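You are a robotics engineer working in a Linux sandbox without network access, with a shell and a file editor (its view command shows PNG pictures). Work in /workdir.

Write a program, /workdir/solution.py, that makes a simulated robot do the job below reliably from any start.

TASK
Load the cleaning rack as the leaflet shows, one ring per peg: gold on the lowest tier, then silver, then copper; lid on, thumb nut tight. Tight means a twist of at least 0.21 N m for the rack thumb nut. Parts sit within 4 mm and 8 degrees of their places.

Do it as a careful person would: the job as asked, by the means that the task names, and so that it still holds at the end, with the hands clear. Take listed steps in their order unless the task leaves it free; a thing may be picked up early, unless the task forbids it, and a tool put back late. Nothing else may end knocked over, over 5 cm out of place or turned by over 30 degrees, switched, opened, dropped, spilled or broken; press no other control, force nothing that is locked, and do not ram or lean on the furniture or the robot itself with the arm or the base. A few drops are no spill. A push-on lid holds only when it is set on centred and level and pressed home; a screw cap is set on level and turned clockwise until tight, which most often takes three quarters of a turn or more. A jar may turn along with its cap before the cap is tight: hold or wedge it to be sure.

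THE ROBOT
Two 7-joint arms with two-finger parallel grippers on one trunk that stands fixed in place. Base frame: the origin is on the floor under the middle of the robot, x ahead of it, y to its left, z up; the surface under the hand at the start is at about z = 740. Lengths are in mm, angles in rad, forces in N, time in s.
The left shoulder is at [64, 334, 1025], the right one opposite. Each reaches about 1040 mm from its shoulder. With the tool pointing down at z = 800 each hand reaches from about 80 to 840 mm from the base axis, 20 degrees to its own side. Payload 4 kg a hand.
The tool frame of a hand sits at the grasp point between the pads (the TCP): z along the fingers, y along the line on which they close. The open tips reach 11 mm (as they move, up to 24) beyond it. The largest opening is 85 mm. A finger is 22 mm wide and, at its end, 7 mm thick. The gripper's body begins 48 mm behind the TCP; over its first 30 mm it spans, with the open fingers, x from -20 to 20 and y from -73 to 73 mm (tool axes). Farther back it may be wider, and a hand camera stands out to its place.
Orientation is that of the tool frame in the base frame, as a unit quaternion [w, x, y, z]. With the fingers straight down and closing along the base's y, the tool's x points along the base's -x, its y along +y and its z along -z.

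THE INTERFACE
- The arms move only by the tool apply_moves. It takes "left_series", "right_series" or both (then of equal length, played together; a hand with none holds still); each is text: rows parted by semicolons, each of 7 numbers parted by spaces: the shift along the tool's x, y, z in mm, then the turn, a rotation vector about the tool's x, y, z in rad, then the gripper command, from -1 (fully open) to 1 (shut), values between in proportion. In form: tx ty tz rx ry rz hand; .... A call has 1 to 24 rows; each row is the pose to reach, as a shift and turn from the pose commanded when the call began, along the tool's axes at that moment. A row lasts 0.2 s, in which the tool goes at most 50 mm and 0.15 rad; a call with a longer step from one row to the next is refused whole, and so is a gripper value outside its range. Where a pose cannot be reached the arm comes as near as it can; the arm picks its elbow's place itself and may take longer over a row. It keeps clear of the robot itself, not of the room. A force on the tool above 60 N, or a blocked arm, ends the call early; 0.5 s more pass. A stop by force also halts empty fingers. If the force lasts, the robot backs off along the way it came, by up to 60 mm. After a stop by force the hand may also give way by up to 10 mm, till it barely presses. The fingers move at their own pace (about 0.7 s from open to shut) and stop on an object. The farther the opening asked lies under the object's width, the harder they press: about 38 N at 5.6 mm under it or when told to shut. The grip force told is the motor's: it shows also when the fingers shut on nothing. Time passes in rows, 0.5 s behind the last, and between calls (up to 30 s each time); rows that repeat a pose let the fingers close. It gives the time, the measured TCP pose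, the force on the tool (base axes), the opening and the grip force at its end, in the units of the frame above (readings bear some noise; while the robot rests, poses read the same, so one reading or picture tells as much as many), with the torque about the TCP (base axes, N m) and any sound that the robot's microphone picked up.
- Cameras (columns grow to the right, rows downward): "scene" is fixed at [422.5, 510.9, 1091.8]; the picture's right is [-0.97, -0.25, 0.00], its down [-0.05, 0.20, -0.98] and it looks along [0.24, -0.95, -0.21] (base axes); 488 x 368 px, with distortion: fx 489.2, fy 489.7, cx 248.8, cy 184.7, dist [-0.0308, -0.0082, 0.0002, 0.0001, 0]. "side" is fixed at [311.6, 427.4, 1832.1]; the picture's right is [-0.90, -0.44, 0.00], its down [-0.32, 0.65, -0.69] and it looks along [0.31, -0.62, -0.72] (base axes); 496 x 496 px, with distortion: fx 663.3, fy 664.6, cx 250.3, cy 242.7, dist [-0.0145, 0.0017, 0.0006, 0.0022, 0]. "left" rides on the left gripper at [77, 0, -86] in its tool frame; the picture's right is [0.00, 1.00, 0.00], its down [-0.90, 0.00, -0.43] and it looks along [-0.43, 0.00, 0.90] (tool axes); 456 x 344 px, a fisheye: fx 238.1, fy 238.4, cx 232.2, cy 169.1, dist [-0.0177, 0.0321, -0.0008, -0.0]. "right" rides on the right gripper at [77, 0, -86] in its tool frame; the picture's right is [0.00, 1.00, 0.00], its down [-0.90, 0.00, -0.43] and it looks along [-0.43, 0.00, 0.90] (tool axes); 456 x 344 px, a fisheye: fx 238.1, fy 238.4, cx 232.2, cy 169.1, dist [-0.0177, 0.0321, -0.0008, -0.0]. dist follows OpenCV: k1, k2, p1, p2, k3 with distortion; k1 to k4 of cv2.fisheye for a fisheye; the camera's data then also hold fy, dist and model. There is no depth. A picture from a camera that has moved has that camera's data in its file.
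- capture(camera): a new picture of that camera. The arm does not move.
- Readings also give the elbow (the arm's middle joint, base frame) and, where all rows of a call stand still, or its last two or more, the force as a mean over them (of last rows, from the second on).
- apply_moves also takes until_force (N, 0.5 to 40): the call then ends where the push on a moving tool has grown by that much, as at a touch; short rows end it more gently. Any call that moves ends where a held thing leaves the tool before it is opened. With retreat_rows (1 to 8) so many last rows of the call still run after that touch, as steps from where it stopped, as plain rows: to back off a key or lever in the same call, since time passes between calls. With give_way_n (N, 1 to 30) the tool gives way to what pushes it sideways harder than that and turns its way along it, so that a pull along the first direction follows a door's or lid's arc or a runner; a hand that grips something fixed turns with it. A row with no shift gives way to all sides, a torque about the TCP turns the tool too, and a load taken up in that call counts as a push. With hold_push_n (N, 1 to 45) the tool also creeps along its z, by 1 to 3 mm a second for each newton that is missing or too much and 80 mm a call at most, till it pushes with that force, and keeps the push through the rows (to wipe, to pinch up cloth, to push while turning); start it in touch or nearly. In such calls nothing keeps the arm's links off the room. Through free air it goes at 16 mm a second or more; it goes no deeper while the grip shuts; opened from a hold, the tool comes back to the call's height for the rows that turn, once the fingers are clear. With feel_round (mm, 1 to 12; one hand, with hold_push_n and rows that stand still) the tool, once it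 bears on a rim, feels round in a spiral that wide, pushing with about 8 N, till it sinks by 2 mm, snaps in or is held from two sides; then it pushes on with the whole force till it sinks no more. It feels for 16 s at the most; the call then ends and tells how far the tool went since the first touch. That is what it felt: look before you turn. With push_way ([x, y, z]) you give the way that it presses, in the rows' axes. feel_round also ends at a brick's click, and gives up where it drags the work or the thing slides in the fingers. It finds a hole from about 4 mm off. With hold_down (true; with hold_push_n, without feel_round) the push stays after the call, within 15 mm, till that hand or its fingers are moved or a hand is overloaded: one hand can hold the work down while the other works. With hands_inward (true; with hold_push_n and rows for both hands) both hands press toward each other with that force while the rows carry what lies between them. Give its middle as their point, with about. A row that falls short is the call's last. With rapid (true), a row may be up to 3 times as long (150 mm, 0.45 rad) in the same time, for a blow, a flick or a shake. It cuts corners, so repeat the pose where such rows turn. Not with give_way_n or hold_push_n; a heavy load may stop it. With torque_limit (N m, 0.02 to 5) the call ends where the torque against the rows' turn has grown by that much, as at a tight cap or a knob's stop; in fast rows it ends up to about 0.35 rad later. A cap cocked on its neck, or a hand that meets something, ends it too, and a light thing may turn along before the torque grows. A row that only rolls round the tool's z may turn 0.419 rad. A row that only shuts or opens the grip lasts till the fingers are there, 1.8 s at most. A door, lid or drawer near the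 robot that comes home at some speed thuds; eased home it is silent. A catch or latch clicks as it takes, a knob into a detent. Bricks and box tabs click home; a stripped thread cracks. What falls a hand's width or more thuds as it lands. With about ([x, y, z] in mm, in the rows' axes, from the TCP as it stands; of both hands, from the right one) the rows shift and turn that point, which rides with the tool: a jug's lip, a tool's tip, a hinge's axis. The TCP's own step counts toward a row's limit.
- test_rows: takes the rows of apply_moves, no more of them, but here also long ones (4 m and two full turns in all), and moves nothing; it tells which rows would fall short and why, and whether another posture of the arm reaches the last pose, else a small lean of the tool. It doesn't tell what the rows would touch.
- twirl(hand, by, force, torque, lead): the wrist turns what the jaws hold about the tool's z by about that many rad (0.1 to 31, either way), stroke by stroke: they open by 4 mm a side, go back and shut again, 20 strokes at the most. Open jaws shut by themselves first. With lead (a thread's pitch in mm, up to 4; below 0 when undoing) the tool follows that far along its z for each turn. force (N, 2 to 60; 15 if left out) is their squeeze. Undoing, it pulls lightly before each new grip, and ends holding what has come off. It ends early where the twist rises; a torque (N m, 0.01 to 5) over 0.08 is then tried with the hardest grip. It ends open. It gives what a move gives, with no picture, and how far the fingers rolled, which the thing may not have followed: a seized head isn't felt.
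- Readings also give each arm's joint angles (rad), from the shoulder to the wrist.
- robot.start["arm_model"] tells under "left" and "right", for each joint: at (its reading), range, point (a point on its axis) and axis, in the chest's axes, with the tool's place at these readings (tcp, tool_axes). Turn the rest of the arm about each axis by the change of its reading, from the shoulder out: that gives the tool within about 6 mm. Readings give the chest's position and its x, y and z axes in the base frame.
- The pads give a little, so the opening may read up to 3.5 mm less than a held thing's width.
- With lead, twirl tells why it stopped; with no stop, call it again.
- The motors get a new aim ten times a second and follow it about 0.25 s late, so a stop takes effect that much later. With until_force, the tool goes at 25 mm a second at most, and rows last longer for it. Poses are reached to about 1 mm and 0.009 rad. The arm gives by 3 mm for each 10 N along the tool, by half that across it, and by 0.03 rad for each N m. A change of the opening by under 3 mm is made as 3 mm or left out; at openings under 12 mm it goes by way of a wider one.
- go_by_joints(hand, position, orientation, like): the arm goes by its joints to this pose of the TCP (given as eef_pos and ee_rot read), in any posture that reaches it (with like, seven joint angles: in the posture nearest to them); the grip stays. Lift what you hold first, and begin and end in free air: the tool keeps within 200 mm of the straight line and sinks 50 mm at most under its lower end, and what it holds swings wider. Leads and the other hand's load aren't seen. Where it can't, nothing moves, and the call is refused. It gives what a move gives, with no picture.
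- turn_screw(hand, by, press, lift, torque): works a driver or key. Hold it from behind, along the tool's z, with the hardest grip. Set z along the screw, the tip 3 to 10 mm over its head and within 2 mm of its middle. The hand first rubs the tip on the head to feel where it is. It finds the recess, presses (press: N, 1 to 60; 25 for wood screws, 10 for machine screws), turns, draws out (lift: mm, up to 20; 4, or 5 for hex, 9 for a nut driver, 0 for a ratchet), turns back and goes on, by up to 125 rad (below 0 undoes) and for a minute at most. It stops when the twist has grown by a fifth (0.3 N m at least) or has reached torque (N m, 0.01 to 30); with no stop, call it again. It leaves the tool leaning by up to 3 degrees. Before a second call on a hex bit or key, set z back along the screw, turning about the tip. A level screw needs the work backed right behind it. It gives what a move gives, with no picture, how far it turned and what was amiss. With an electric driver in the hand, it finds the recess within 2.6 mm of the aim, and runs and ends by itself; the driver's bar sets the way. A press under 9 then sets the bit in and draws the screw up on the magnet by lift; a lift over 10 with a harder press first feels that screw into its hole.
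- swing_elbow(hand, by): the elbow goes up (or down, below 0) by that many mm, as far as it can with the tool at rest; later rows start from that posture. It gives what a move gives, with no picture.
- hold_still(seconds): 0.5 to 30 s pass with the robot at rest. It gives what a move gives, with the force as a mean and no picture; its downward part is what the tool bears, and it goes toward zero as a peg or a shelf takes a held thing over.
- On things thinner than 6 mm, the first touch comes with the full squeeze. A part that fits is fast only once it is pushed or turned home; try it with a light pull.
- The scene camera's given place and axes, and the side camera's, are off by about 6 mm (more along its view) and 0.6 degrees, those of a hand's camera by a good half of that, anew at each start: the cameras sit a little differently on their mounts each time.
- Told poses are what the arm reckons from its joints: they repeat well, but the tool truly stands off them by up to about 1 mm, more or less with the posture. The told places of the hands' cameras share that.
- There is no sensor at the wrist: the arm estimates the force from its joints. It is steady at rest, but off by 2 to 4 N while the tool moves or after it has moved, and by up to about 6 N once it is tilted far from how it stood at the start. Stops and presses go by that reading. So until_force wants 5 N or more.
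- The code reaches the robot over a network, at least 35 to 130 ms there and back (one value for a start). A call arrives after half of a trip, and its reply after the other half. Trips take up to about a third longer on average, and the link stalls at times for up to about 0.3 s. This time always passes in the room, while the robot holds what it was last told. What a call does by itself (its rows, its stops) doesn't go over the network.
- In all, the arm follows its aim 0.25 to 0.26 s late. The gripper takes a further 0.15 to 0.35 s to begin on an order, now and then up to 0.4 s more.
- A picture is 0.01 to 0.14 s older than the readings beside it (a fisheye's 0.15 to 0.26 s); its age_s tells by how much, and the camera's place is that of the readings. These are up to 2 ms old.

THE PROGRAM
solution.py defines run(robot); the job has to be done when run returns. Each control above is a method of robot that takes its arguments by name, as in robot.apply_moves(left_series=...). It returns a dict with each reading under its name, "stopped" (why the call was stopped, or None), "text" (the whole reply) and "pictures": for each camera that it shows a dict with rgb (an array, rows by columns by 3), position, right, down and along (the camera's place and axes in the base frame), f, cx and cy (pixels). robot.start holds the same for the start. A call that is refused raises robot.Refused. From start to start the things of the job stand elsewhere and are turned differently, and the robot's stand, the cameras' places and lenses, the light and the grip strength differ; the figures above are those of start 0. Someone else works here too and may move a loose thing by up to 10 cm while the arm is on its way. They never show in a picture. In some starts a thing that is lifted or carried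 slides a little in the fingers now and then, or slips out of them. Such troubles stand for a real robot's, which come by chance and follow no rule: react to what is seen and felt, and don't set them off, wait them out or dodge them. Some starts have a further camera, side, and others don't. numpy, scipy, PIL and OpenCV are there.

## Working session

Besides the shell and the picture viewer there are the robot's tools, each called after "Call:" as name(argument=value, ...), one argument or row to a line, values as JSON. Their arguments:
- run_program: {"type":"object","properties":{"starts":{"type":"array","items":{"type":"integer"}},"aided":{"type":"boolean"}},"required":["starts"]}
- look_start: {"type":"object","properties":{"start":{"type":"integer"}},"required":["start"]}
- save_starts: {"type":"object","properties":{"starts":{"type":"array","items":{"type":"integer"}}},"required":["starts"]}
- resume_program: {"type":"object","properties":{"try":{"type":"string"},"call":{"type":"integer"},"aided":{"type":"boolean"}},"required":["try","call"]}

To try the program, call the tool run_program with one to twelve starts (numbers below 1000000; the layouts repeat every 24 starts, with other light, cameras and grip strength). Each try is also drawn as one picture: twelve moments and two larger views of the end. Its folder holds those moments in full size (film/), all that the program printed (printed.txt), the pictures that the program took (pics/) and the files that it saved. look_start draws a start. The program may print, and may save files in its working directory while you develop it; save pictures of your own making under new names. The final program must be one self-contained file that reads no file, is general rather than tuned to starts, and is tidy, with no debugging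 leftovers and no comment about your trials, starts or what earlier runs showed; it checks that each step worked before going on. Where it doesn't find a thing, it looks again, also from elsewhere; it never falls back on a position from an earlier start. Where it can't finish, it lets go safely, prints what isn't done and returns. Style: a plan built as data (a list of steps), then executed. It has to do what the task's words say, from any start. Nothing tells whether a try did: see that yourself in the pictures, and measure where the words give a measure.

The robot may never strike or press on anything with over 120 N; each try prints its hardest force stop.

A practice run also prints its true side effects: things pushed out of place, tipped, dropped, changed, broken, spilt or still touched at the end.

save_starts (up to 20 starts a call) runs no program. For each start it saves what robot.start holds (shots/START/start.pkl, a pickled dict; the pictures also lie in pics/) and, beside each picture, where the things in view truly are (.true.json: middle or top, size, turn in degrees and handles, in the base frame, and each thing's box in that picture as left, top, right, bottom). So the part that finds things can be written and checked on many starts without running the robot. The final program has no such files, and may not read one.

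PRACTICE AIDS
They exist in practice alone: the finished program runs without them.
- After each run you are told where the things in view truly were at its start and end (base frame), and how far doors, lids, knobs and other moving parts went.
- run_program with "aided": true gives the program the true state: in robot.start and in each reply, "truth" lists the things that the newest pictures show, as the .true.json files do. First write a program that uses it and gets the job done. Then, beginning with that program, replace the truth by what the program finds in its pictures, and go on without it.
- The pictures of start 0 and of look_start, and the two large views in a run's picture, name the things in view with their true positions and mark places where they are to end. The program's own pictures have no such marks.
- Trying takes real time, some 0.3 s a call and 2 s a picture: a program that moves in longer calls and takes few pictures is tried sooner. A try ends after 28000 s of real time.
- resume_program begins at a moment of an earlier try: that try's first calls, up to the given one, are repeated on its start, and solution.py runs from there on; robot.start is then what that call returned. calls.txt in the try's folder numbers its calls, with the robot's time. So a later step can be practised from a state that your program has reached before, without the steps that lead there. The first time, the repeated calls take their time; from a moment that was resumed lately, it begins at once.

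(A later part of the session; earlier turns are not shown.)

```bash
cd /workdir; grep -n "== lid" -A 200 runs/058_start205931/out.txt | head -120; cat src/d_hand.py; cat src/g_plan.py; cat src/a_head.py
```

```text
168:  641 #337 == lid on
169-  643 #339   sight lid[ 553.4 -334.8  740. ] 1.02 h-0.8 t34 e[ 0.4 -0.8  0. ]
170-  651 #342   sight lid[ 554.1 -334.9  740. ] 0.91 h0.9 t34 e[ 1.1 -0.9  0. ]
171-  651 #342  pinpoint True lid[ 554.1 -334.9  740. ] 1.64 h-0.8 t34 e[ 1.1 -0.9  0. ] swing -10.00 
172-  654 #344   lower [0.9 0.7] 33.98 True z 770.70
173-  656 #345  pinch 16.00 
174-  660 #348   inspect L 3 tier[ 713.9 -392.5  814. ] 0.52 h0.2 t111 e[ 0.9 -1.5  0. ] rod [ 0.2 -0.1] e [ 1.2 -1.6] free 0 nut False
175-  662 #350   regard lid[ 715.3 -394.   914.6] 1.64 h-0.8 t44 e[ 1.3 -1.   0.6] hold [-13.5   1.1  28.7] tilt 1
176-  665 #351   lower [-1.1  1.3] 35.58 True z 909.80
177-  670 #352   lower  23.07 True z 885.90
178-  671 #353   lower  14.16 False z 875.50
179-  671 #353  thread
180-  677 #358 inspect L 4 lid[ 714.3 -392.   845. ] 0.80 h-0.0 t51 e[ 1.3 -1.   0. ] rod [-0.1 -0.6] e [ 1.2 -1.6] free 0 nut False
181:  677 #358 == lid in line
182-  677 #358 == thumb nut on the rod
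183-  685 #362    lower [-0.2  0.4] 18.94 True z 890.20
184-  686 #363   pinch 7.60 
185-  691 #365   lower  15 True z 890.50
186-  695 #369   inspect L 4 lid[ 705.3 -394.   845. ] 0.81 h0.2 t52 e[ 1.3 -1.   0. ] rod [-0.1  0.1] e [ 1.2 -0.9] free 0 nut False
187-  695 #369  make_room
188-  697 #371   sight nut[ 829.3 -374.6  748. ] 0.90 h4.2 t0 e[-1.7 -0.6  8. ]
189-  706 #374   sight nut[ 832.  -375.1  740. ] 0.66 h2.6 t0 e[ 1.  -1.1  0. ]
190-  706 #374  pinpoint True nut[ 832.  -375.1  740. ] 0.87 h3.7 t0 e[ 1.  -1.1  0. ] swing -65.07 
191-  709 #376   lower [ 3.2 -0.4] 34.65 True z 768.40
192-  711 #377  pinch 30.10 
193-  716 #380   inspect L 4 lid[ 705.2 -393.4  845. ] 0.80 h-0.1 t52 e[ 1.2 -0.4  0. ] rod [-0.2 -0.2] e [ 1.  -0.6] free 0 nut False
194-  718 #382   regard nut[ 705.4 -395.2  921. ] 0.87 h3.7 t6 e[ 1.4 -1.2  4. ] hold [-10.2   0.8  21.9] tilt 0
195-  720 #383   lower [-0.4  1.5] 41.97 True z 902.60
196-  724 #384   lower  13.86 False z 896.50
197-  724 #385   regard nut[ 705.5 -393.4  873.2] 0.87 h3.7 t5 e[ 1.5 -0.4  4.2] hold [-10.2   0.7  21.9] tilt 0
198-  741 #386   NOTE  ['the right tool went since the first touch: [-0.1, -0.6, 0.0]']
199-  743 #387   lower  7.90 False z 896.40
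200-  743 #388   regard nut[ 705.2 -393.5  873.1] 0.87 h3.7 t5 e[ 1.2 -0.5  4.1] hold [-10.5   0.4  21.7] tilt 0
201-  760 #389   NOTE  ['the right tool went since the first touch: [-0.6, 0.3, 0.2]']
202-  762 #390   lower  8.00 False z 896.20
203-  762 #391   regard nut[ 705.1 -393.9  873. ] 0.87 h3.7 t5 e[ 1.1 -0.9  4. ] hold [-10.5   0.3  21.6] tilt 0
204-  780 #392   NOTE  ['the right tool went since the first touch: [0.0, -0.4, 0.0]']
205-  782 #393   lower  7.66 False z 896.20
206-  782 #394   regard nut[ 705.3 -394.4  873.1] 0.87 h3.7 t6 e[ 1.3 -0.4  4.1] hold [-10.4   0.4  21.7] tilt 0
207-  799 #395   NOTE  ['the right tool went since the first touch: [0.1, -0.7, 0.0]']
208-  799 #395 PRINT thumb nut on the rod: not yet (the nut does not go down the rod)
209-  805 #399  unwind [ -4.  16.  -1. 103.  -2.  36.   5.]
210-  822 #413  survey rack lid[ 804.9 -293.3  845. ] 0.48 h0.5 t32 ()
211-  822 #413 recover
212-  825 #415 PRINT thumb nut on the rod: not yet (the rack is not where it was)
213-  829 #417  unwind [ -2.  16.   2. 103.  -3.  37.   6.]
214-  847 #431  survey rack lid[ 866.8 -272.2  845. ] 0.46 h-2.7 t57 ()
215-  847 #431 recover
216-  850 #433 PRINT thumb nut on the rod: not yet (the rack is not where it was)
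217-  855 #435  unwind [ -3.  16.   1. 102.  -3.  37.   5.]
218-  877 #451  survey rack lid[ 846.8 -483.2  845. ] 0.40 h0.1 t1 ()
219-  877 #451 recover
220-  882 #453 PRINT thumb nut on the rod: not yet (the rack is not where it was)
221-  886 #455  unwind [ -2.  16.   1. 102.  -3.  37.   5.]
222-  907 #470  survey rack lid[ 860.8 -237.2  845. ] 0.46 h-2.5 t32 ()
223-  907 #470 recover
224-  911 #472 PRINT thumb nut on the rod: not yet (the rack is not where it was)
225-  916 #474  unwind [ -2.  16.   2. 103.  -3.  37.   6.]
226-  938 #489  survey rack lid[ 856.7 -273.1  845. ] 0.45 h-4.0 t28 ()
227-  938 #489 recover
228-  941 #491 PRINT thumb nut on the rod: not yet (the rack is not where it was)
229-  945 #493  unwind [ -2.  16.   1. 103.  -2.  37.   5.]
230-  966 #508  survey rack lid[ 851.7 -240.4  845. ] 0.44 h-2.2 t29 ()
231-  966 #508 recover
232-  970 #510 PRINT thumb nut on the rod: not yet (the rack is not where it was)
233-  974 #512  unwind [ -3.  16.  -0. 103.  -2.  36.   4.]
234-  985 #519   NOTE stopped in row 5 (right hand): the held thing left the tool; the commanded pose is now the measured one ['stopped in row 5 (right hand): the held thing left the tool; the commanded pose is now the measured one']
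235-  985 #519 PRINT thumb nut on the rod: not yet (stopped in row 5 (right hand): the held thing left the tool; the commanded pose is now the measured one)
236-  992 #521 PRINT The hand could not withdraw: stopped in row 6 (right hand): the force on the tool changed by as much as was asked; the commanded pose now lies on the row's line, as far along as the tool got
237-  992 #521 PRINT Not done: thumb nut on the rod, thumb nut tight
238-  992 #521 END looks 152 cpu 50.29


class Setback(Exception):
    """Something did not go as meant."""


def pose_of(reply, side):
    return (np.array(reply[f'{side}_eef_pos'], float),
            Rotation.from_quat(np.roll(reply[f'{side}_ee_rot'], -1)).as_matrix())


def line(start, end, step):
    """Poses from start to end that are close enough together to be rows."""
    shift, twist = end[0] - start[0], turn_between(start[1], end[1])
    count = max(1, int(np.ceil(max(np.linalg.norm(shift) / step, np.linalg.norm(twist) / 0.12))))
    return [(start[0] + shift * k / count, start[1] @ turn(twist * k / count)) for k in range(1, count + 1)]


def series(rows):
    return '; '.join(' '.join(f'{value:.4f}' for value in row) for row in rows)


def radial(point):
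    return bearing(point - SHOULDER)


def within_reach(place, axes):
    return 255 < np.linalg.norm(place - WRIST * axes[:, 2] - SHOULDER) < 728


def lowest_corner(width):
    """The lowest point of a leaning hand's fingertips, in tool axes."""
    return np.array([-11.0, 0.0, tip_reach(width)])


def clearance(place, axes, opening, things):
    """Least gap between the hand at this pose and upright cylinders, each (middle, radius, top)."""
    half, tip = opening / 2, tip_reach(opening)
    boxes = np.array([[(-11, half, tip - 20), (11, half + 10, tip)], [(-11, half, -48), (11, half + 16, tip - 20)],
                      [(-19, half, -48), (19, half + 27, tip - 42)], [(-20, 0, -90), (20, 66, -48)],
                      [(-42, 0, -WRIST), (42, 44, -78)], [(0, 0, -120), (100, 25, -72)]])
    points = np.vstack([at(middle, z) + share * radius * spoke(np.arange(0, 360, 15.0))
                        for middle, radius, top in things for share in (0.5, 1) for z in np.arange(top, TABLE, -8)])
    local = (points - place) @ axes
    local[:, 1] = np.abs(local[:, 1])
    gaps = np.maximum(boxes[:, 0] - local[:, None], local[:, None] - boxes[:, 1])
    return (np.linalg.norm(gaps.clip(0), axis=2) + gaps.max(axis=2).clip(None, 0)).min()


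class Hand:
    """The right hand, moved in the base frame."""

    def __init__(self, robot):
        self.robot, self.mount, self.grip = robot, np.zeros(6), 0.0
        self.note(robot.start)

    def note(self, reply):
        self.place, self.axes = pose_of(reply, 'right')
        self.opening, self.joints = reply['right_gripper_width'], np.array(reply['right_joint angles'])
        self.twist, self.stopped = reply['right_moment'][2], reply['stopped']

    def send(self, rows, **options):
        self.note(self.robot.apply_moves(right_series=series([*row, self.grip] for row in rows), **options))

    def miss(self, place, axes):
        return np.linalg.norm(place - self.place) + 100 * np.linalg.norm(turn_between(self.axes, axes))

    def follow(self, *poses, step=40.0, **options):
        """Goes in straight lines through the poses, until something stops it."""
        path = [(self.place, self.axes)]
        for pose in poses:
            path += line(path[-1], pose, step)
        for first in range(1, len(path), 24):
            batch = path[first:first + 24]
            rows = [[*self.axes.T @ (place - self.place), *turn_between(self.axes, axes)] for place, axes in batch]
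            self.send(rows, **options)
            if self.stopped or self.miss(*batch[-1]) > 12:
                return

    def go(self, *poses, **options):
        """Follows the poses and comes to rest at the last, which has to be reached."""
        self.follow(*poses, poses[-1], **options)
        if not self.stopped and 3 < self.miss(*poses[-1]) < 25:
            self.follow(poses[-1], poses[-1], **options)
        if self.stopped or self.miss(*poses[-1]) > 5:
            raise Setback(self.stopped or 'the arm fell short')

    def rise(self):
        if self.place[2] < CRUISE - 3:
            self.go((at(self.place, CRUISE), self.axes))

    def travel(self, place, axes):
        """Up, across above everything, and gently down."""
        self.rise()
        if self.is_wound():
            self.unwind()
        self.go((at(place, max(place[2], CRUISE)), axes))
        if place[2] < CRUISE - 1:
            self.go((place, axes), step=15, until_force=12)

    def lower(self, depth, step, force, shift=(0, 0)):
        """Steps aside by the shift, then sinks until it touches; tells whether it went the whole depth."""
        start, axes = self.place + at(shift, 0), self.axes
        self.follow((start, axes), (start, axes), (start - depth * UP, axes), step=step, until_force=force)
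        return self.place[2] < start[2] - depth + 2

    def open(self, opening):
        self.grip = 1 - 2 * opening / 85
        self.send(np.zeros((2, 6)))

    def roll(self, angle, lift=0.0, step=0.2, **options):
        """Lifts, then turns about the fingers."""
        angles = np.linspace(0, angle, int(abs(angle) / step) + 2)[int(lift == 0):]
        self.send([[0, 0, -lift, 0, 0, turned] for turned in angles], **options)

    def is_wound(self):
        flipped = self.joints[5] < -0.5 and abs(self.joints[4]) > 1.0
        return flipped or np.abs(self.joints[[2, 4, 6]]).max() > 1.8

    def unwind(self):
        """Takes up the plain posture; a flipped wrist is first brought round by a steep lean and a high elbow."""
        plain = dict(hand='right', position=HOME.tolist(), like=[0.0, 0.3, 0.0, 1.8, 0.0, 0.6, 0.0],
                     orientation=np.roll(Rotation.from_matrix(attitude(0, 25)).as_quat(), 1).tolist())
        self.follow((HOME, self.axes))
        try:
            self.note(self.robot.go_by_joints(**plain))
        except self.robot.Refused:
            self.follow((HOME, attitude(0, 60)))
            self.note(self.robot.swing_elbow(hand='right', by=400))
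            self.note(self.robot.go_by_joints(**plain))

    def look(self):
        return View(self.robot.capture(camera='right')['pictures']['right'], self.opening, self.mount)

    def look_from(self, point, heading, lean, height=None):
        """A picture from straight above the point, with the hand at cruising height unless a camera height is given."""
        axes = attitude(heading, lean)
        place = at(point, height or 0.0) - axes @ CAMERA
        self.travel(place if height else at(place, CRUISE), axes)
        return self.look()


@dataclass(frozen=True)
class Step:
    goal: str
    act: object
    done: object = None
    details: tuple = ()


PLAN = [
    Step('hands ready', Job.make_ready),
    Step('parts found', Job.survey),
    Step('camera calibrated', Job.calibrate),
    Step('parts located', Job.survey),
    *(step for layers, metal in enumerate(('gold', 'silver', 'copper'), 1) for step in (
        Step(f'tier {layers} on the rod', Job.stack, Job.has_layers, (layers,)),
        *(Step(f'{metal} ring {count} on its peg', Job.load_peg, Job.has_rings, (metal, count)) for count in (1, 2, 3)),
        Step(f'tier {layers} in line', Job.line_up, Job.is_in_line))),
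    Step('lid on', Job.stack, Job.has_layers, (4,)),
    Step('lid in line', Job.line_up, Job.is_in_line),
    Step('thumb nut on the rod', Job.start_nut, Job.has_nut),
    Step('thumb nut tight', Job.tighten, Job.is_tight),
]
ATTEMPTS = 8


def carry_out(job, step):
    for job.attempt in range(ATTEMPTS):
        try:
            if job.attempt:
                job.recover()
                if step.done and step.done(job, *step.details):
                    return True
            step.act(job, *step.details)
            if step.done is None or step.done(job, *step.details):
                return True
            raise Setback('the check failed')
        except (Setback, job.robot.Refused) as trouble:
            print(f'{step.goal}: not yet ({trouble})')
    return False


def run(robot):
    job = Job(robot)
    undone = list(PLAN)
    while undone and carry_out(job, undone[0]):
        undone.pop(0)
    try:
        job.withdraw()
    except (Setback, robot.Refused) as trouble:
        print(f'The hand could not withdraw: {trouble}')
    if undone:
        print('Not done: ' + ', '.join(step.goal for step in undone))
    else:
        print(f'The rack is loaded and the nut took {job.tightness:.2f} N m.')
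"""Loads the ring cleaning rack with the right hand, guided by that hand's camera.

Three peg tiers go down the rod, each with three rings (gold, silver, copper), then the lid and the thumb nut.
The steps are listed in PLAN; each is checked, and tried again after a fresh look round if it did not work.
Lengths are in mm in the base frame; headings, bearings and leans are in degrees.
"""
from contextlib import suppress
from dataclasses import dataclass, replace
from itertools import product

import cv2
import numpy as np
from scipy.optimize import least_squares
from scipy.spatial.transform import Rotation

TABLE = 740.0
TIER_RADIUS, TIER_HEIGHT, PLATE = 45.8, 31.0, 3.0
HUB_RADIUS, PEG_ORBIT, PEG_HEIGHT = 8.0, 31.0, 22.5
LID_HEIGHT = 17.0
BASE_RADIUS, BASE_HEIGHT, ROD_RADIUS, ROD_HEIGHT = 48.0, 12.0, 3.5, 134.0
NUT_RADIUS, NUT_HEIGHT = 14.6, 18.0
RING_RADIUS, RING_BORE, RING_HEIGHT, RING_FACE = 11.0, 8.9, 8.0, (9.5, 10.5)
PAD_HEIGHT, POST_HEIGHT = 8.0, 16.0
POST_STEPS = [(10.0, TABLE + POST_HEIGHT), (6.5, TABLE + POST_HEIGHT + RING_HEIGHT)]  # radius and top of shoulder and pin
TIER_HOLES = [(r, s * a + 120 * k) for r, a in ((27.0, 38.0), (40.0, 32.0)) for s in (-1, 1) for k in range(3)]
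LID_HOLES = [(22.0, 60 * k) for k in range(6)] + [(38.0, 15 + 30 * k) for k in range(12)]
ROD_TOP = TABLE + ROD_HEIGHT
THREAD_LENGTH, PITCH = 7.4, 1.25
TIGHT, SURELY_TIGHT = 0.21, 0.26
PRESS = 8.0
BLUE = 0.2  # log of blue over red, above which a thing counts as blue

UP = np.array([0.0, 0.0, 1.0])
CAMERA = np.array([77.0, 0.0, -86.0])
SHOULDER, WRIST, UPRIGHT_REACH = np.array([62.0, -334.0, 1025.0]), 310.0, 686.0
HOME, LEFT_HOME = np.array([580.0, -350.0, 1000.0]), np.array([370.0, 280.0, 1030.0])
BENCH = np.array([[495.0, -760.0], [900.0, -20.0]])
CRUISE = ROD_TOP + 71
LEAN = 40.0  # the hand then stays clear of the rod, and its camera looks straight down between the fingers


def turn(vector):
    return Rotation.from_rotvec(vector).as_matrix()


def turn_between(a, b):
    """Rotation vector, in a's axes, that takes attitude a to attitude b."""
    return Rotation.from_matrix(a.T @ b).as_rotvec()


def attitude(heading, lean):
    """Fingers lean from straight down toward the heading, with the camera on top (degrees)."""
    return turn(np.radians(heading) * UP) @ turn([0, -np.radians(lean), 0]) @ np.diag([1.0, -1.0, -1.0])


def spoke(degrees):
    a = np.radians(degrees)
    return np.stack([np.cos(a), np.sin(a), np.zeros_like(a)], -1)


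def bearing(vector):
    return np.degrees(np.arctan2(vector[1], vector[0]))


def wrap(angle, period=360.0):
    return (angle + period / 2) % period - period / 2


def at(point, z):
    return np.array([point[0], point[1], z], float)


def apart(a, b):
    return float(np.hypot(a[0] - b[0], a[1] - b[1]))


def tip_reach(opening):
    """How far the fingertips stand beyond the TCP."""
    return np.sqrt(57.15 ** 2 - (opening / 2 - 5) ** 2) - 32.6
```

```bash
cd /workdir; ls runs/058_start205931/; tail -75 runs/058_start205931/moves.txt
```

```text
calls.txt
film
film.png
looks.pkl
moves.txt
out.txt
pics
printed.txt
solution.py
states.pkl
 800.3 #396 recover n 3 [ 695.7 -392.2  938.9] h -2 l 41 q [ -3  30   3 104  -5   5   3] f [-0.7  0.5 -8.5] mz -0.34 w 30.1 22.2   
 801.4 #397 recover n 2 [ 699.9 -394.1  945.3] h -2 l 42 q [ -3  29   3 104  -5   4   2] f [ 0.7  0.  -9.1] mz -0.31 w 30.1 21.9   
 802.9 #398 recover n 4 [ 579.2 -349.8  998.9] h -6 l 42 q [ 22  11  24 122  -1   6  -6] f [-0.4 -0.2 -8.3] mz -0.26 w 30.1 22.1   
 805.1 #399 recover n 1 [ 579.9 -349.9  999.9] h 2 l 25 q [ -4  16  -1 103  -2  36   5] f [ 0.5  0.4 -8.1] mz -0.36 w 30.1 21.2 {'hand': 'right'}  
 806.6 #400 inspect n 4 [ 647.6 -388.9  944.5] h -0 l 11 q [-4 35  3 78 -2 55  1] f [ 0.   0.1 -9. ] mz -0.17 w 30.1 21.6   
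 808.9 #402 survey n 7 [ 518.9 -572.   944.2] h -16 l 25 q [ -8  21  20 108   1  28 -19] f [ 0.9  1.  -8.4] mz -0.23 w 30.1 21.8   
 811.3 #404 survey n 5 [ 675.6 -573.9  945.1] h -16 l 25 q [ -9  37  15  79  -2  40 -17] f [ 1.3  0.6 -9.1] mz -0.21 w 30.1 21.7   
 813.9 #406 survey n 6 [ 671.8 -402.3  945.7] h -16 l 25 q [  5  32  12  89   2  36 -19] f [ 0.3  0.  -8.8] mz -0.23 w 30.1 21.7   
 816.4 #408 survey n 6 [ 669.7 -231.2  944.5] h -16 l 25 q [ 19  32   9  89   6  36 -22] f [-0.1  1.  -8.9] mz -0.23 w 30.1 21.7   
 818.8 #410 survey n 6 [ 508.5 -233.1  945.6] h -16 l 25 q [ 28  14  12 118  12  26 -30] f [ 0.   0.1 -8.6] mz -0.21 w 30.1 21.8   
 821.6 #412 survey n 6 [ 513.1 -401.4  944.1] h -16 l 25 q [ 13  14  20 119   9  24 -27] f [ 0.8  0.8 -8.4] mz -0.31 w 30.1 21.3   
 824.6 #414 inspect n 8 [ 747.  -296.   944.5] h 0 l 12 q [ 4 48  3 52 -2 67  2] f [ 0.   0.9 -9. ] mz -0.29 w 30.1 22.3   
 827.2 #416 recover n 5 [ 580.9 -350.2 1000.9] h 5 l 12 q [-2 23  2 87 -2 58  8] f [  0.    0.8 -10.3] mz -0.34 w 30.1 21.8   
 829.0 #417 recover n 1 [ 581.2 -349.9 1000.4] h 2 l 25 q [ -2  16   2 103  -3  37   6] f [-0.4  1.2 -8.7] mz -0.39 w 30.1 22.1 {'hand': 'right'}  
 830.9 #418 inspect n 6 [ 747.2 -296.2  944.6] h 0 l 12 q [ 3 48  0 52  0 67  1] f [ 0.2  0.6 -9.9] mz -0.29 w 30.1 21.7   
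 833.4 #420 survey n 9 [ 531.  -517.7  945.7] h -6 l 25 q [-12  18  10 111  -1  27  -6] f [ 0.7 -0.5 -8.8] mz -0.15 w 30.1 22.0   
 836.1 #422 survey n 6 [ 691.2 -518.6  945.3] h -6 l 25 q [-11  36   7  81  -3  38  -5] f [-0.5 -0.8 -8.6] mz -0.01 w 30.1 22.2   
 839.3 #424 survey n 6 [ 688.6 -350.   945.1] h -6 l 25 q [ 2 32  4 87  1 36 -6] f [-0.8  0.1 -8.8] mz -0.26 w 30.1 22.2   
 841.8 #426 survey n 6 [ 689.2 -176.8  945.1] h -6 l 25 q [15 34  1 83  4 37 -9] f [ 0.7  0.5 -8.6] mz -0.33 w 30.1 22.0   
 844.4 #428 survey n 5 [ 529.2 -180.   945.1] h -6 l 25 q [ 21  17   1 113   7  25 -13] f [ 0.8 -0.3 -8.9] mz -0.11 w 30.1 21.5   
 846.9 #430 survey n 6 [ 528.7 -348.8  945.4] h -6 l 25 q [  6  14   8 117   3  24  -9] f [ 0.6  0.6 -9.1] mz -0.3 w 30.1 22.2   
 850.3 #432 inspect n 9 [ 809.8 -276.   944.6] h -0 l 12 q [ 4 63  2 22 -2 83  1] f [ 0.4  0.  -8.8] mz -0.24 w 30.1 21.9   
 853.4 #434 recover n 7 [ 580.8 -350.1 1000.6] h 6 l 12 q [-3 23  0 87 -2 58  8] f [-0.2  0.1 -9.8] mz -0.3 w 30.1 22.1   
 855.3 #435 recover n 1 [ 581.3 -350.  1000.4] h 2 l 25 q [ -3  16   1 102  -3  37   5] f [-0.7  0.6 -9.2] mz -0.44 w 30.1 21.9 {'hand': 'right'}  
 857.7 #436 inspect n 8 [ 810. -276.  948.] h 0 l 13 q [ 4 62  1 24 -1 82  1] f [ 0.3  0.9 -8.4] mz -0.24 w 30.1 22.1   
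 859.4 #437 inspect n 2 [ 807.8 -277.4  941.5] h 0 l 11 q [ 4 63  1 22 -1 84  1] f [ 0.4  1.  -8.9] mz -0.27 w 30.1 22.0   
 860.5 #439 survey n 2 [ 807.8 -276.8  945.5] h 0 l 12 q [ 4 63  1 21 -1 84  1] f [ 0.   0.2 -9.8] mz -0.29 w 30.1 21.8   
 863.7 #440 survey n 12 [ 470.5 -559.9  946.3] h 21 l 25 q [-44  16  -8 115 -20  29  44] f [-0.5  0.6 -8. ] mz -0.3 w 30.1 22.5   
 866.9 #442 survey n 6 [ 634.3 -563.3  944.8] h 21 l 25 q [-31  33  -5  87 -13  39  35] f [-0.2  0.4 -9. ] mz -0.28 w 30.1 22.1   
 869.4 #444 survey n 6 [ 632.4 -394.   944.8] h 21 l 25 q [-20  28 -11  96 -10  35  34] f [-0.2  0.4 -8.5] mz -0.26 w 30.1 21.9   
 872.0 #446 survey n 6 [ 636.8 -222.2  944.4] h 21 l 25 q [ -5  30 -14  93  -6  35  30] f [-0.4 -0.1 -9.2] mz -0.22 w 30.1 21.8   
 874.3 #448 survey n 5 [ 478.1 -225.2  945. ] h 21 l 25 q [-16  13 -24 120 -15  27  41] f [ 0.7  0.1 -9.2] mz -0.4 w 30.1 21.8   
 877.4 #450 survey n 6 [ 474.  -392.5  944.3] h 22 l 25 q [-33  11 -16 123 -22  26  49] f [-0.4  1.2 -8.6] mz -0.31 w 30.1 21.3   
 881.6 #452 inspect n 10 [ 789.  -473.6  945.6] h 0 l 12 q [-10  60   5  28  -5  80   2] f [ 1.2  0.5 -9.9] mz -0.28 w 30.1 22.0   
 884.6 #454 recover n 7 [ 581.8 -349.8 1000.9] h -9 l 12 q [ 3 23  5 87  0 58 -9] f [-0.6  0.2 -9.4] mz -0.2 w 30.1 21.6   
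 886.4 #455 recover n 1 [ 580.5 -350.3  999.8] h 2 l 25 q [ -2  16   1 102  -3  37   5] f [ 0.1  0.1 -8.7] mz -0.22 w 30.1 21.8 {'hand': 'right'}  
 889.5 #456 inspect n 8 [ 791.5 -471.1  947.8] h -0 l 12 q [-10  60   6  27  -6  81   2] f [ 0.3  0.3 -9.6] mz -0.31 w 30.1 21.9   
 890.4 #457 inspect n 2 [ 790.2 -472.8  944. ] h 0 l 12 q [-10  60   6  28  -5  80   2] f [ 0.1  0.9 -9.5] mz -0.24 w 30.1 22.1   
 893.2 #459 survey n 8 [ 540.8 -559.2  944.6] h -12 l 25 q [-10  22  17 106  -1  29 -12] f [ 1.1  0.5 -8.9] mz -0.21 w 30.1 21.8   
 895.5 #461 survey n 5 [ 700.1 -563.   944.9] h -11 l 25 q [-11  39  13  75  -4  42 -10] f [ 0.6  0.1 -9.2] mz -0.26 w 30.1 21.8   
 898.7 #463 survey n 6 [ 696.3 -391.5  945.4] h -11 l 25 q [  3  34  10  85   0  37 -12] f [ 1.2  1.7 -8. ] mz -0.27 w 30.1 22.0   
 901.3 #465 survey n 6 [ 694.8 -218.8  945.8] h -11 l 25 q [ 16  34   6  84   3  37 -14] f [ 0.5 -0.8 -8. ] mz -0.18 w 30.1 21.1   
 904.3 #467 survey n 5 [ 536.1 -219.6  944.9] h -12 l 25 q [ 25  17  10 114   9  26 -22] f [ 0.   0.4 -8.4] mz -0.35 w 30.1 21.7   
 906.7 #469 survey n 6 [ 536.7 -390.7  943.9] h -12 l 25 q [  8  16  15 115   3  25 -16] f [ 0.4  1.2 -9.6] mz -0.31 w 30.1 21.8   
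 910.8 #471 inspect n 9 [ 803.9 -242.9  944.8] h -0 l 12 q [ 7 62  3 24 -3 82  1] f [-0.4  0.7 -9.1] mz -0.26 w 30.1 21.2   
 913.8 #473 recover n 7 [ 581.4 -350.5 1000.5] h 9 l 12 q [-3 23  1 87 -3 58 12] f [-0.8  1.2 -9.2] mz -0.23 w 30.1 21.8   
 916.3 #474 recover n 1 [ 580.1 -350.2  999.3] h 2 l 25 q [ -2  16   2 103  -3  37   6] f [ 0.3  1.5 -8.7] mz -0.29 w 30.1 22.0 {'hand': 'right'}  
 919.5 #475 inspect n 8 [ 804.6 -244.2  948.7] h -0 l 12 q [ 6 61  0 24  0 82  0] f [ 0.3  0.1 -9.8] mz -0.18 w 30.1 21.2   
 921.2 #476 inspect n 2 [ 803.3 -244.8  943.2] h -0 l 12 q [ 6 62  0 24  0 83  0] f [ 0.   1.  -9.5] mz -0.09 w 30.1 21.7   
 924.5 #478 survey n 11 [ 505.5 -509.1  944.6] h -11 l 25 q [ -6  16  15 115   3  25 -16] f [ 0.4  0.5 -9.2] mz -0.09 w 30.1 21.6   
 926.9 #480 survey n 5 [ 662.3 -510.5  945.3] h -12 l 25 q [ -7  32  11  87  -1  36 -12] f [ 0.   0.6 -8.9] mz -0.2 w 30.1 21.7   
 929.6 #482 survey n 6 [ 659.9 -338.2  945.9] h -11 l 25 q [  6  29   7  93   3  34 -15] f [-0.2 -0.4 -9.4] mz -0.17 w 30.1 21.8   
 932.7 #484 survey n 6 [ 660.3 -168.6  943.9] h -12 l 25 q [ 21  32   4  88   7  36 -18] f [-0.1  1.3 -8.6] mz -0.35 w 30.1 21.6   
 935.8 #486 survey n 6 [ 500.  -172.1  945.1] h -11 l 25 q [ 28  14   5 117  11  25 -23] f [-0.9  0.9 -8.4] mz -0.3 w 30.1 22.0   
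 938.1 #488 survey n 6 [ 500.2 -338.4  945.1] h -12 l 25 q [ 14  11  13 122   8  23 -21] f [-0.4  1.5 -8.6] mz -0.19 w 30.1 21.9   
 941.4 #490 inspect n 9 [ 800.  -277.3  944.8] h -0 l 12 q [ 5 60  2 28 -2 80  1] f [ 0.1  0.2 -9. ] mz -0.24 w 30.1 21.8   
 943.6 #492 recover n 6 [ 579.9 -350.4 1000. ] h 6 l 12 q [-3 23  1 88 -2 57  8] f [ 0.2  1.2 -8.7] mz -0.12 w 30.1 21.6   
 945.4 #493 recover n 1 [ 580.7 -349.9 1000.1] h 2 l 25 q [ -2  16   1 103  -2  37   5] f [-0.3  1.  -8.8] mz -0.36 w 30.1 21.7 {'hand': 'right'}  
 947.8 #494 inspect n 7 [ 799.  -277.2  945.9] h -0 l 12 q [ 4 59  2 30 -2 79  1] f [ 0.   0.4 -9.6] mz -0.38 w 30.1 21.8   
 951.7 #496 survey n 12 [ 489.  -584.   944.4] h 21 l 25 q [-44  19  -8 110 -18  30  42] f [ 0.   0.6 -8.2] mz -0.22 w 30.1 21.9   
 954.0 #498 survey n 5 [ 648.6 -587.5  943.7] h 21 l 25 q [-32  36  -5  81 -12  41  34] f [ 0.3  1.1 -8. ] mz -0.16 w 30.1 21.7   
 956.4 #500 survey n 6 [ 650.3 -417.3  945.8] h 20 l 25 q [-21  30 -10  92 -10  36  33] f [ 1.5  0.2 -8.3] mz -0.34 w 30.1 21.9   
 959.5 #502 survey n 6 [ 651.8 -248.8  944.9] h 21 l 25 q [ -7  31 -14  91  -6  36  30] f [-0.2  1.  -9.3] mz -0.32 w 30.1 21.8   
 960.5 #503 survey n 2 [ 652.9 -246.4  945.2] h 21 l 25 q [ -6  31 -13  91  -6  36  30] f [ 0.2  0.6 -8.5] mz -0.37 w 30.1 22.3   
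 962.8 #505 survey n 5 [ 493.5 -246.8  945. ] h 21 l 25 q [-16  14 -22 119 -14  27  40] f [ 0.8  0.3 -8.6] mz -0.28 w 30.1 21.9   
 966.1 #507 survey n 6 [ 489.9 -415.6  944.5] h 21 l 25 q [-32  13 -15 120 -20  27  45] f [ 0.4  0.6 -8.3] mz -0.34 w 30.1 21.6   
 969.7 #509 inspect n 10 [ 793.9 -246.6  944.9] h -0 l 12 q [ 6 59  0 31 -1 79  1] f [ -0.1   0.2 -10. ] mz -0.28 w 30.1 21.8   
 971.9 #511 recover n 7 [ 579.8 -350.6  999.5] h 8 l 12 q [-5 23 -2 88 -2 58 11] f [  0.6   0.9 -10.6] mz -0.26 w 30.1 22.1   
 973.6 #512 recover n 1 [ 581.  -349.4  999.5] h 2 l 25 q [ -3  16   0 103  -2  36   4] f [ 0.4 -0.1 -9.1] mz -0.26 w 30.1 21.8 {'hand': 'right'}  
 976.7 #513 inspect n 8 [ 793.3 -247.4  944.8] h 0 l 12 q [ 6 58  0 31  0 78  1] f [ 1.9  0.7 -9.5] mz -0.3 w 30.1 21.6   
 979.9 #515 survey n 11 [ 544.2 -534.9  945.7] h -6 l 25 q [-14  21  10 107  -2  28  -5] f [-0.7  0.8 -8.9] mz -0.18 w 30.1 22.2   
 982.9 #517 survey n 5 [ 703.7 -536.7  946.3] h -6 l 25 q [-12  38   8  76  -3  41  -5] f [-0.5  0.8 -8.9] mz -0.33 w 29.5 22.5   
 985.1 #519 survey n 6 [ 700.9 -373.3  946.6] h -6 l 25 q [ 1 34  5 84  0 37 -7] f [ 0.3  0.4 -1.4] mz -0.28 w 0.0 13.8  stopped in row 5 (right hand): the held thing left the tool; the commanded pose is now the measured one ['stopped in row 5 (right hand): the held thing left the tool; the commanded pose is now the measured one']
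 988.3 #520 put_down n 9 [ 703.  -365.7  943.6] h 45 l 40 q [-43  46 -43  84  -7  35  63] f [0.4 0.  0.1] mz -0.34 w 0.0 14.0   
 992.4 #521 put_down n 11 [ 704.1 -365.3  873.3] h 46 l 40 q [-42  52 -42  88  -5  27  67] f [1.4 2.5 1.5] mz -0.38 w 0.0 13.8 {'until_force': 12} stopped in row 6 (right hand): the force on the tool changed by as much as was asked; the commanded pose now lies on the row's line, as far along as the tool got ["stopped in row 6 (right hand): the force on the tool changed by as much as was asked; the commanded pose now lies on the row's line, as far along as the tool got"]
```

```bash
cd /workdir; for d in runs/058_start*; do echo "--- $d"; grep -A 40 "== thumb nut on the rod" $d/out.txt | grep -E "regard|lower|NOTE|PRINT|pinch" | cut -c1-150 | head -9; done; sed -n '/pinch/,$p' /dev/null; cat /tmp/probe2.py | head -60
```

```text
--- runs/058_start112370
  664 #352    lower [-0.4 -0.4] 19.14 True z 890.00
  666 #353   pinch 7.30 
  670 #355   lower  15 True z 890.60
  688 #366   lower [2.5 1.2] 34.45 True z 767.80
  689 #367  pinch 30.40 
  695 #372   regard nut[ 743.3 -329.9  917.1] 1.10 h7.4 t-0 e[2.3 0.1 0.1] hold [-12.6  -0.3  25.7] tilt 0
  697 #373   lower [0.7 0.2] 38.12 True z 907.00
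  701 #374   lower  13.80 False z 899.80
  701 #375   regard nut[ 743.8 -328.9  872. ] 1.10 h7.4 t-0 e[ 1.8  0.1 -0. ] hold [-12.6  -0.8  25.7] tilt 0
--- runs/058_start205931
  685 #362    lower [-0.2  0.4] 18.94 True z 890.20
  686 #363   pinch 7.60 
  691 #365   lower  15 True z 890.50
  709 #376   lower [ 3.2 -0.4] 34.65 True z 768.40
  711 #377  pinch 30.10 
  718 #382   regard nut[ 705.4 -395.2  921. ] 0.87 h3.7 t6 e[ 1.4 -1.2  4. ] hold [-10.2   0.8  21.9] tilt 0
  720 #383   lower [-0.4  1.5] 41.97 True z 902.60
  724 #384   lower  13.86 False z 896.50
  724 #385   regard nut[ 705.5 -393.4  873.2] 0.87 h3.7 t5 e[ 1.5 -0.4  4.2] hold [-10.2   0.7  21.9] tilt 0
--- runs/058_start298452
  660 #347    lower [ 0.1 -0.3] 19.94 True z 889.70
  662 #348   pinch 7.70 
  666 #350   lower  15 True z 890.10
  685 #361   lower [0.9 0.5] 34.25 True z 768.60
  687 #362  pinch 30.40 
  693 #367   regard nut[ 742.8 -369.7  916.7] 1.02 h15.6 t3 e[-1.2  2.3 -0.3] hold [-12.6  -1.4  26.6] tilt 0
  696 #368   lower [ 0.  -2.1] 37.65 True z 908.10
  700 #369   lower  14.14 False z 897.60
  895 #460 PRINT The rack is loaded and the nut took 0.34 N m.
--- runs/058_start377009
  742 #389   lower [3.3 0.1] 33.55 True z 768.10
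  744 #390  pinch 30.00 
  749 #395   regard nut[ 691.3 -355.9  916.3] 0.97 h4.6 t2 e[0.3 1.1 0.3] hold [-12.8  -1.2  26. ] tilt 1
  752 #396   lower [-0.4 -1. ] 37.34 True z 907.40
  755 #397   lower  13.93 False z 897.70
  944 #488 PRINT The rack is loaded and the nut took 0.32 N m.
--- runs/058_start41863
  703 #376   lower [0.1 2.2] 33.75 True z 768.20
  704 #377  pinch 30.50 
  710 #382   regard nut[ 674.7 -354.6  916.7] 0.66 h8.4 t2 e[-0.3  0.4 -0.3] hold [-12.2  -1.   26.4] tilt 0
  713 #383   lower [ 0.1 -0.4] 37.67 True z 906.90
  716 #384   lower  13.35 False z 897.60
  909 #477 PRINT The rack is loaded and the nut took 0.27 N m.
--- runs/058_start455222
  714 #364    lower [0.4 0.1] 19.54 True z 889.80
  716 #365   pinch 7.50 
  720 #367   lower  15 False z 890.20
  739 #378   lower [ 2.9 -0.5] 33.85 True z 768.50
  741 #379  pinch 29.90 
  746 #384   regard nut[ 745.5 -345.1  917.7] 1.06 h6.9 t1 e[-1.5 -1.1  0.7] hold [-12.6   1.2  26.2] tilt 1
  749 #385   lower [-1.   1.2] 38.66 True z 906.20
  752 #386   lower  12.64 False z 897.00
  956 #487 PRINT The rack is loaded and the nut took 0.34 N m.
--- runs/058_start530647
  716 #383   lower [ 1.2 -0.1] 34.95 True z 767.80
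  718 #384  pinch 30.40 
  723 #389   regard nut[ 680.1 -346.5  916.3] 0.76 h18.4 t2 e[-0.9  1.5  0.3] hold [-12.7  -1.6  26.9] tilt 0
  726 #390   lower [-0.5 -3.4] 37.27 True z 907.20
  729 #391   lower  13.08 False z 901.80
  729 #392   regard nut[ 679.5 -350.2  873.1] 0.76 h18.4 t2 e[-1.5  1.8  0.1] hold [-12.7  -1.4  26.9] tilt 0
  746 #393   NOTE  ['the right tool went since the first touch: [-0.9, 0.4, -4.4]']
 1001 #562 PRINT The rack is loaded and the nut took 0.27 N m.
--- runs/058_start611980
  682 #356    lower [ 0.8 -0.6] 20.24 True z 889.40
  684 #357   pinch 7.40 
  689 #359   lower  15 True z 890.30
  709 #370   lower [2.7 2. ] 34.55 True z 768.30
  710 #371  pinch 30.40 
  717 #376   regard nut[ 742.4 -333.5  917.1] 1.15 h4.6 t-0 e[-1.6 -1.5  0.1] hold [-13.    1.4  26.7] tilt 1
  720 #377   lower [-0.9  1.5] 38.07 True z 907.50
  723 #378   lower  13.27 False z 898.10
  937 #483 PRINT The rack is loaded and the nut took 0.29 N m.
--- runs/058_start702453
  647 #347    lower [0.3 0.5] 19.44 True z 889.80
  649 #348   pinch 7.80 
  654 #350   lower  15 True z 890.40
  672 #361   lower [ 1.3 -0.4] 34.95 True z 767.80
  673 #362  pinch 30.30 
  678 #367   regard nut[ 745.2 -345.6  917.4] 1.11 h-1.5 t1 e[ 1.2 -0.6  0.4] hold [-12.3   0.8  26. ] tilt 0
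  681 #368   lower [-0.2  0.5] 38.35 True z 906.80
  684 #369   lower  13.55 False z 897.00
  879 #464 PRINT The rack is loaded and the nut took 0.32 N m.
--- runs/058_start788126
  681 #344    lower [-0.5 -0.4] 19.34 True z 889.80
  682 #345   pinch 7.70 
  687 #347   lower  15 True z 889.80
  706 #358   lower [2.8 0.5] 33.55 True z 767.80
  707 #359  pinch 30.10 
  713 #364   regard nut[ 742.4 -349.3  917.6] 1.10 h6.5 t1 e[ 0.4 -0.3  0.6] hold [-13.3   1.4  25.9] tilt 1
  716 #365   lower [-0.1  0.8] 38.65 True z 906.60
  719 #366   lower  12.85 False z 900.10
  936 #471 PRINT The rack is loaded and the nut took 0.37 N m.
--- runs/058_start893127
  716 #364   lower [1.8 0.1] 34.55 True z 768.10
  718 #365  pinch 30.00 
  724 #370   regard nut[ 739.6 -397.2  917.5] 0.95 h-3.5 t5 e[-1.4  1.8 -0.5] hold [-12.7  -0.9  26. ] tilt 1
  727 #371   lower [ 0.7 -1.1] 38.51 True z 907.20
  731 #372   lower  13.70 False z 899.50
  948 #473 PRINT The rack is loaded and the nut took 0.35 N m.
--- runs/058_start944301
  666 #345    lower [0.7 0.1] 19.44 True z 889.70
  668 #346   pinch 7.60 
  673 #348   lower  15 True z 889.60
  691 #359   lower [ 1.9 -0.9] 34.45 True z 768.30
  692 #360  pinch 30.20 
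  700 #365   regard nut[ 743.1 -341.8  917.4] 1.08 h0.3 t1 e[2.1 1.2 0.4] hold [-13.   -0.7  26. ] tilt 0
  702 #366   lower [ 0.2 -1. ] 38.41 True z 906.40
  705 #367   lower  12.71 False z 900.20
  908 #468 PRINT The rack is loaded and the nut took 0.32 N m.
"""Loads the ring cleaning rack with the right hand, guided by that hand's camera.

Three peg tiers go down the rod, each with three rings (gold, silver, copper), then the lid and the thumb nut.
The steps are listed in PLAN; each is checked, and tried again after a fresh look round if it did not work.
Lengths are in mm in the base frame; headings, bearings and leans are in degrees.
"""
from contextlib import suppress
from dataclasses import dataclass, replace
from itertools import product

import cv2
import numpy as np
from scipy.optimize import least_squares
from scipy.spatial.transform import Rotation

TABLE = 740.0
TIER_RADIUS, TIER_HEIGHT, PLATE = 45.8, 31.0, 3.0
HUB_RADIUS, PEG_ORBIT, PEG_HEIGHT = 8.0, 31.0, 22.5
LID_HEIGHT = 17.0
BASE_RADIUS, BASE_HEIGHT, ROD_RADIUS, ROD_HEIGHT = 48.0, 12.0, 3.5, 134.0
NUT_RADIUS, NUT_HEIGHT = 14.6, 18.0
RING_RADIUS, RING_BORE, RING_HEIGHT, RING_FACE = 11.0, 8.9, 8.0, (9.5, 10.5)
PAD_HEIGHT, POST_HEIGHT = 8.0, 16.0
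POST_STEPS = [(10.0, TABLE + POST_HEIGHT), (6.5, TABLE + POST_HEIGHT + RING_HEIGHT)]  # radius and top of shoulder and pin
TIER_HOLES = [(r, s * a + 120 * k) for r, a in ((27.0, 38.0), (40.0, 32.0)) for s in (-1, 1) for k in range(3)]
LID_HOLES = [(22.0, 60 * k) for k in range(6)] + [(38.0, 15 + 30 * k) for k in range(12)]
ROD_TOP = TABLE + ROD_HEIGHT
THREAD_LENGTH, PITCH = 7.4, 1.25
TIGHT, SURELY_TIGHT = 0.21, 0.26
PRESS = 8.0
BLUE = 0.2  # log of blue over red, above which a thing counts as blue

UP = np.array([0.0, 0.0, 1.0])
CAMERA = np.array([77.0, 0.0, -86.0])
SHOULDER, WRIST, UPRIGHT_REACH = np.array([62.0, -334.0, 1025.0]), 310.0, 686.0
HOME, LEFT_HOME = np.array([580.0, -350.0, 1000.0]), np.array([370.0, 280.0, 1030.0])
BENCH = np.array([[495.0, -760.0], [900.0, -20.0]])
CRUISE = ROD_TOP + 71
LEAN = 40.0  # the hand then stays clear of the rod, and its camera looks straight down between the fingers


def turn(vector):
    return Rotation.from_rotvec(vector).as_matrix()


def turn_between(a, b):
    """Rotation vector, in a's axes, that takes attitude a to attitude b."""
    return Rotation.from_matrix(a.T @ b).as_rotvec()


def attitude(heading, lean):
    """Fingers lean from straight down toward the heading, with the camera on top (degrees)."""
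    return turn(np.radians(heading) * UP) @ turn([0, -np.radians(lean), 0]) @ np.diag([1.0, -1.0, -1.0])


def spoke(degrees):
    a = np.radians(degrees)
    return np.stack([np.cos(a), np.sin(a), np.zeros_like(a)], -1)
```

```bash
cd /workdir; for d in runs/058_start*; do echo "--- $d"; n=$(grep -n " start_nut " $d/moves.txt | head -1 | cut -d: -f1); if [ -n "$n" ]; then sed -n "$((n-7)),$((n+1))p" $d/moves.txt | cut -c1-130 | awk '{print $2,$3,$6,$7,$8,$9, $0}' | sed -E 's/^([^ ]+ [^ ]+).* (l [0-9]+) q.*(f \[[^]]*\]).*/\1 \2 \3/' | tr '\n' ';'; echo; fi; done
```

```text
--- runs/058_start112370
#358 inspect l 12 f [ 2.   0.4 -1.1];#360 pinpoint l 25 f [ 0.9 -0.9 -1.3];#362 pinpoint l 40 f [-1.9 -0.1 -0.3];#363 pinpoint l 40 f [-0.4  0.1  2.7];#365 pinch l 40 f [-0.4  0.   2.5];#366 pinch l 40 f [ 1.3 -1.3  1.2];#367 pinch l 40 f [ 1.3 -1.1  1.5];#368 start_nut l 40 f [ 0.8 -0.6 -0.5];#369 inspect l 12 f [ 0.5 -1.  -1.3];
--- runs/058_start205931
#368 inspect l 12 f [ 1.1 -0.6 -0.7];#370 pinpoint l 25 f [-0.6  0.3  0.9];#372 pinpoint l 40 f [-0.2  1.3 -1.3];#373 pinpoint l 40 f [0.5 1.4 0.2];#375 pinch l 40 f [0.5 1.3 0.3];#376 pinch l 40 f [0.7 1.8 0.3];#377 pinch l 40 f [-0.1  1.1 -0.6];#378 start_nut l 40 f [ 1.5  0.1 -1. ];#379 inspect l 12 f [-0.1  0.7 -1. ];
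--- runs/058_start298452
#353 inspect l 12 f [1.6 0.2 0.4];#355 pinpoint l 25 f [1.9 1.5 0.8];#357 pinpoint l 40 f [ 0.8  1.2 -0.3];#358 pinpoint l 40 f [2.2 1.3 0.8];#360 pinch l 40 f [2.4 1.3 0.7];#361 pinch l 40 f [1.  1.1 1.8];#362 pinch l 40 f [0.9 1.  2.1];#363 start_nut l 40 f [1.3 2.9 1.2];#364 inspect l 12 f [-1.   1.4 -0.2];
--- runs/058_start377009
#381 inspect l 12 f [ 1.4  2.  -0.7];#383 pinpoint l 25 f [ 0.3  2.9 -0.2];#385 pinpoint l 40 f [1.5 0.6 0.3];#386 pinpoint l 40 f [-0.8  2.8  0.9];#388 pinch l 40 f [-0.7  2.8  0.9];#389 pinch l 40 f [ 1.2  3.4 -0.5];#390 pinch l 40 f [ 1.2  3.4 -0.5];#391 start_nut l 40 f [1.9 3.  1. ];#392 inspect l 12 f [-0.1  1.1 -1.9];
--- runs/058_start41863
#368 inspect l 12 f [-0.4  1.4  1.2];#370 pinpoint l 25 f [-1.8  2.8  0.3];#372 pinpoint l 40 f [-1.5  3.   1.5];#373 pinpoint l 40 f [2.1 1.7 1.9];#375 pinch l 40 f [2.1 1.7 1.8];#376 pinch l 40 f [-1.7  3.8  2.8];#377 pinch l 40 f [-1.7  3.8  3. ];#378 start_nut l 40 f [-0.2 -0.2  2.5];#379 inspect l 12 f [-0.2  2.6  1.8];
--- runs/058_start455222
#370 inspect l 12 f [ 0.1 -0.7 -0.1];#372 pinpoint l 25 f [ 0.9 -1.   1.3];#374 pinpoint l 40 f [-0.2 -0.8  1.9];#375 pinpoint l 40 f [ 0.3 -0.4  4. ];#377 pinch l 40 f [ 0.3 -0.5  4. ];#378 pinch l 40 f [1.3 0.1 3.7];#379 pinch l 40 f [0.3 0.2 2.6];#380 start_nut l 40 f [-0.1 -1.3  2.2];#381 inspect l 12 f [ 0.1 -0.5  0.2];
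--- runs/058_start530647
#375 inspect l 12 f [-1.1  0.6  1.5];#377 pinpoint l 25 f [-1.  1.  1.];#379 pinpoint l 40 f [-2.2  1.6  0. ];#380 pinpoint l 40 f [-1.4  1.3  2.7];#382 pinch l 40 f [-1.4  1.   2.5];#383 pinch l 40 f [-0.5  1.7  3. ];#384 pinch l 40 f [-1.2  2.4  4.1];#385 start_nut l 40 f [-1.6  1.3  0.6];#386 inspect l 12 f [-0.7  1.6  0.7];
--- runs/058_start611980
#362 inspect l 12 f [0.8 1.2 0.4];#364 pinpoint l 25 f [0.2 1.4 0.6];#366 pinpoint l 40 f [-1.3  1.4  0.3];#367 pinpoint l 40 f [-2.1  0.7  0.6];#369 pinch l 40 f [-2.1  0.6  0.7];#370 pinch l 40 f [-0.1 -0.3  0.3];#371 pinch l 40 f [0.1 1.  1.8];#372 start_nut l 40 f [-0.5  1.   0. ];#373 inspect l 12 f [-0.2  0.6  0.6];
--- runs/058_start702453
#353 inspect l 12 f [-0.7 -1.4 -0.1];#355 pinpoint l 25 f [-2.6  0.9 -1.5];#357 pinpoint l 40 f [-0.6  0.3 -1.5];#358 pinpoint l 40 f [-3.7  1.  -0.2];#360 pinch l 40 f [-3.7  1.  -0.2];#361 pinch l 40 f [-1.9  1.6 -0.7];#362 pinch l 40 f [-1.9  1.6 -0.7];#363 start_nut l 40 f [-1.8  0.7 -4. ];#364 inspect l 12 f [-0.4  0.4 -0.7];
--- runs/058_start788126
#350 inspect l 12 f [ 0.6 -0.4  0.6];#352 pinpoint l 25 f [ 1.8 -0.3 -1.4];#354 pinpoint l 40 f [ 1.  -0.7 -1. ];#355 pinpoint l 40 f [ 1.9 -0.8  0.6];#357 pinch l 40 f [ 1.9 -0.9  0.6];#358 pinch l 40 f [ 0.9 -0.4 -1.1];#359 pinch l 40 f [ 1.6  0.2 -0.1];#360 start_nut l 40 f [ 1.2  0.7 -0.1];#361 inspect l 12 f [ 1.7 -0.2 -0.4];
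--- runs/058_start893127
#356 inspect l 12 f [ 1.4 -0.3  0.8];#358 pinpoint l 25 f [-2.  -0.2 -0.3];#360 pinpoint l 40 f [-0.8  1.2 -0.4];#361 pinpoint l 40 f [1.1 0.6 2.6];#363 pinch l 40 f [1.1 0.7 2.7];#364 pinch l 40 f [0.4 2.5 2.2];#365 pinch l 40 f [0.3 2.5 2.3];#366 start_nut l 40 f [-0.2 -1.  -0.5];#367 inspect l 12 f [-0.3  1.3 -0.5];
--- runs/058_start944301
#351 inspect l 12 f [-0.1  0.1 -0.5];#353 pinpoint l 25 f [-0.5 -0.7  1.1];#355 pinpoint l 40 f [-1.6 -1.6  1.1];#356 pinpoint l 40 f [-0.6 -0.6  1. ];#358 pinch l 40 f [-0.6 -0.7  1.1];#359 pinch l 40 f [-2.4 -0.6  1.8];#360 pinch l 40 f [-1.8 -0.3  1.3];#361 start_nut l 40 f [-2.5  0.4  0. ];#362 inspect l 12 f [-1.1 -0.6  1. ];
```

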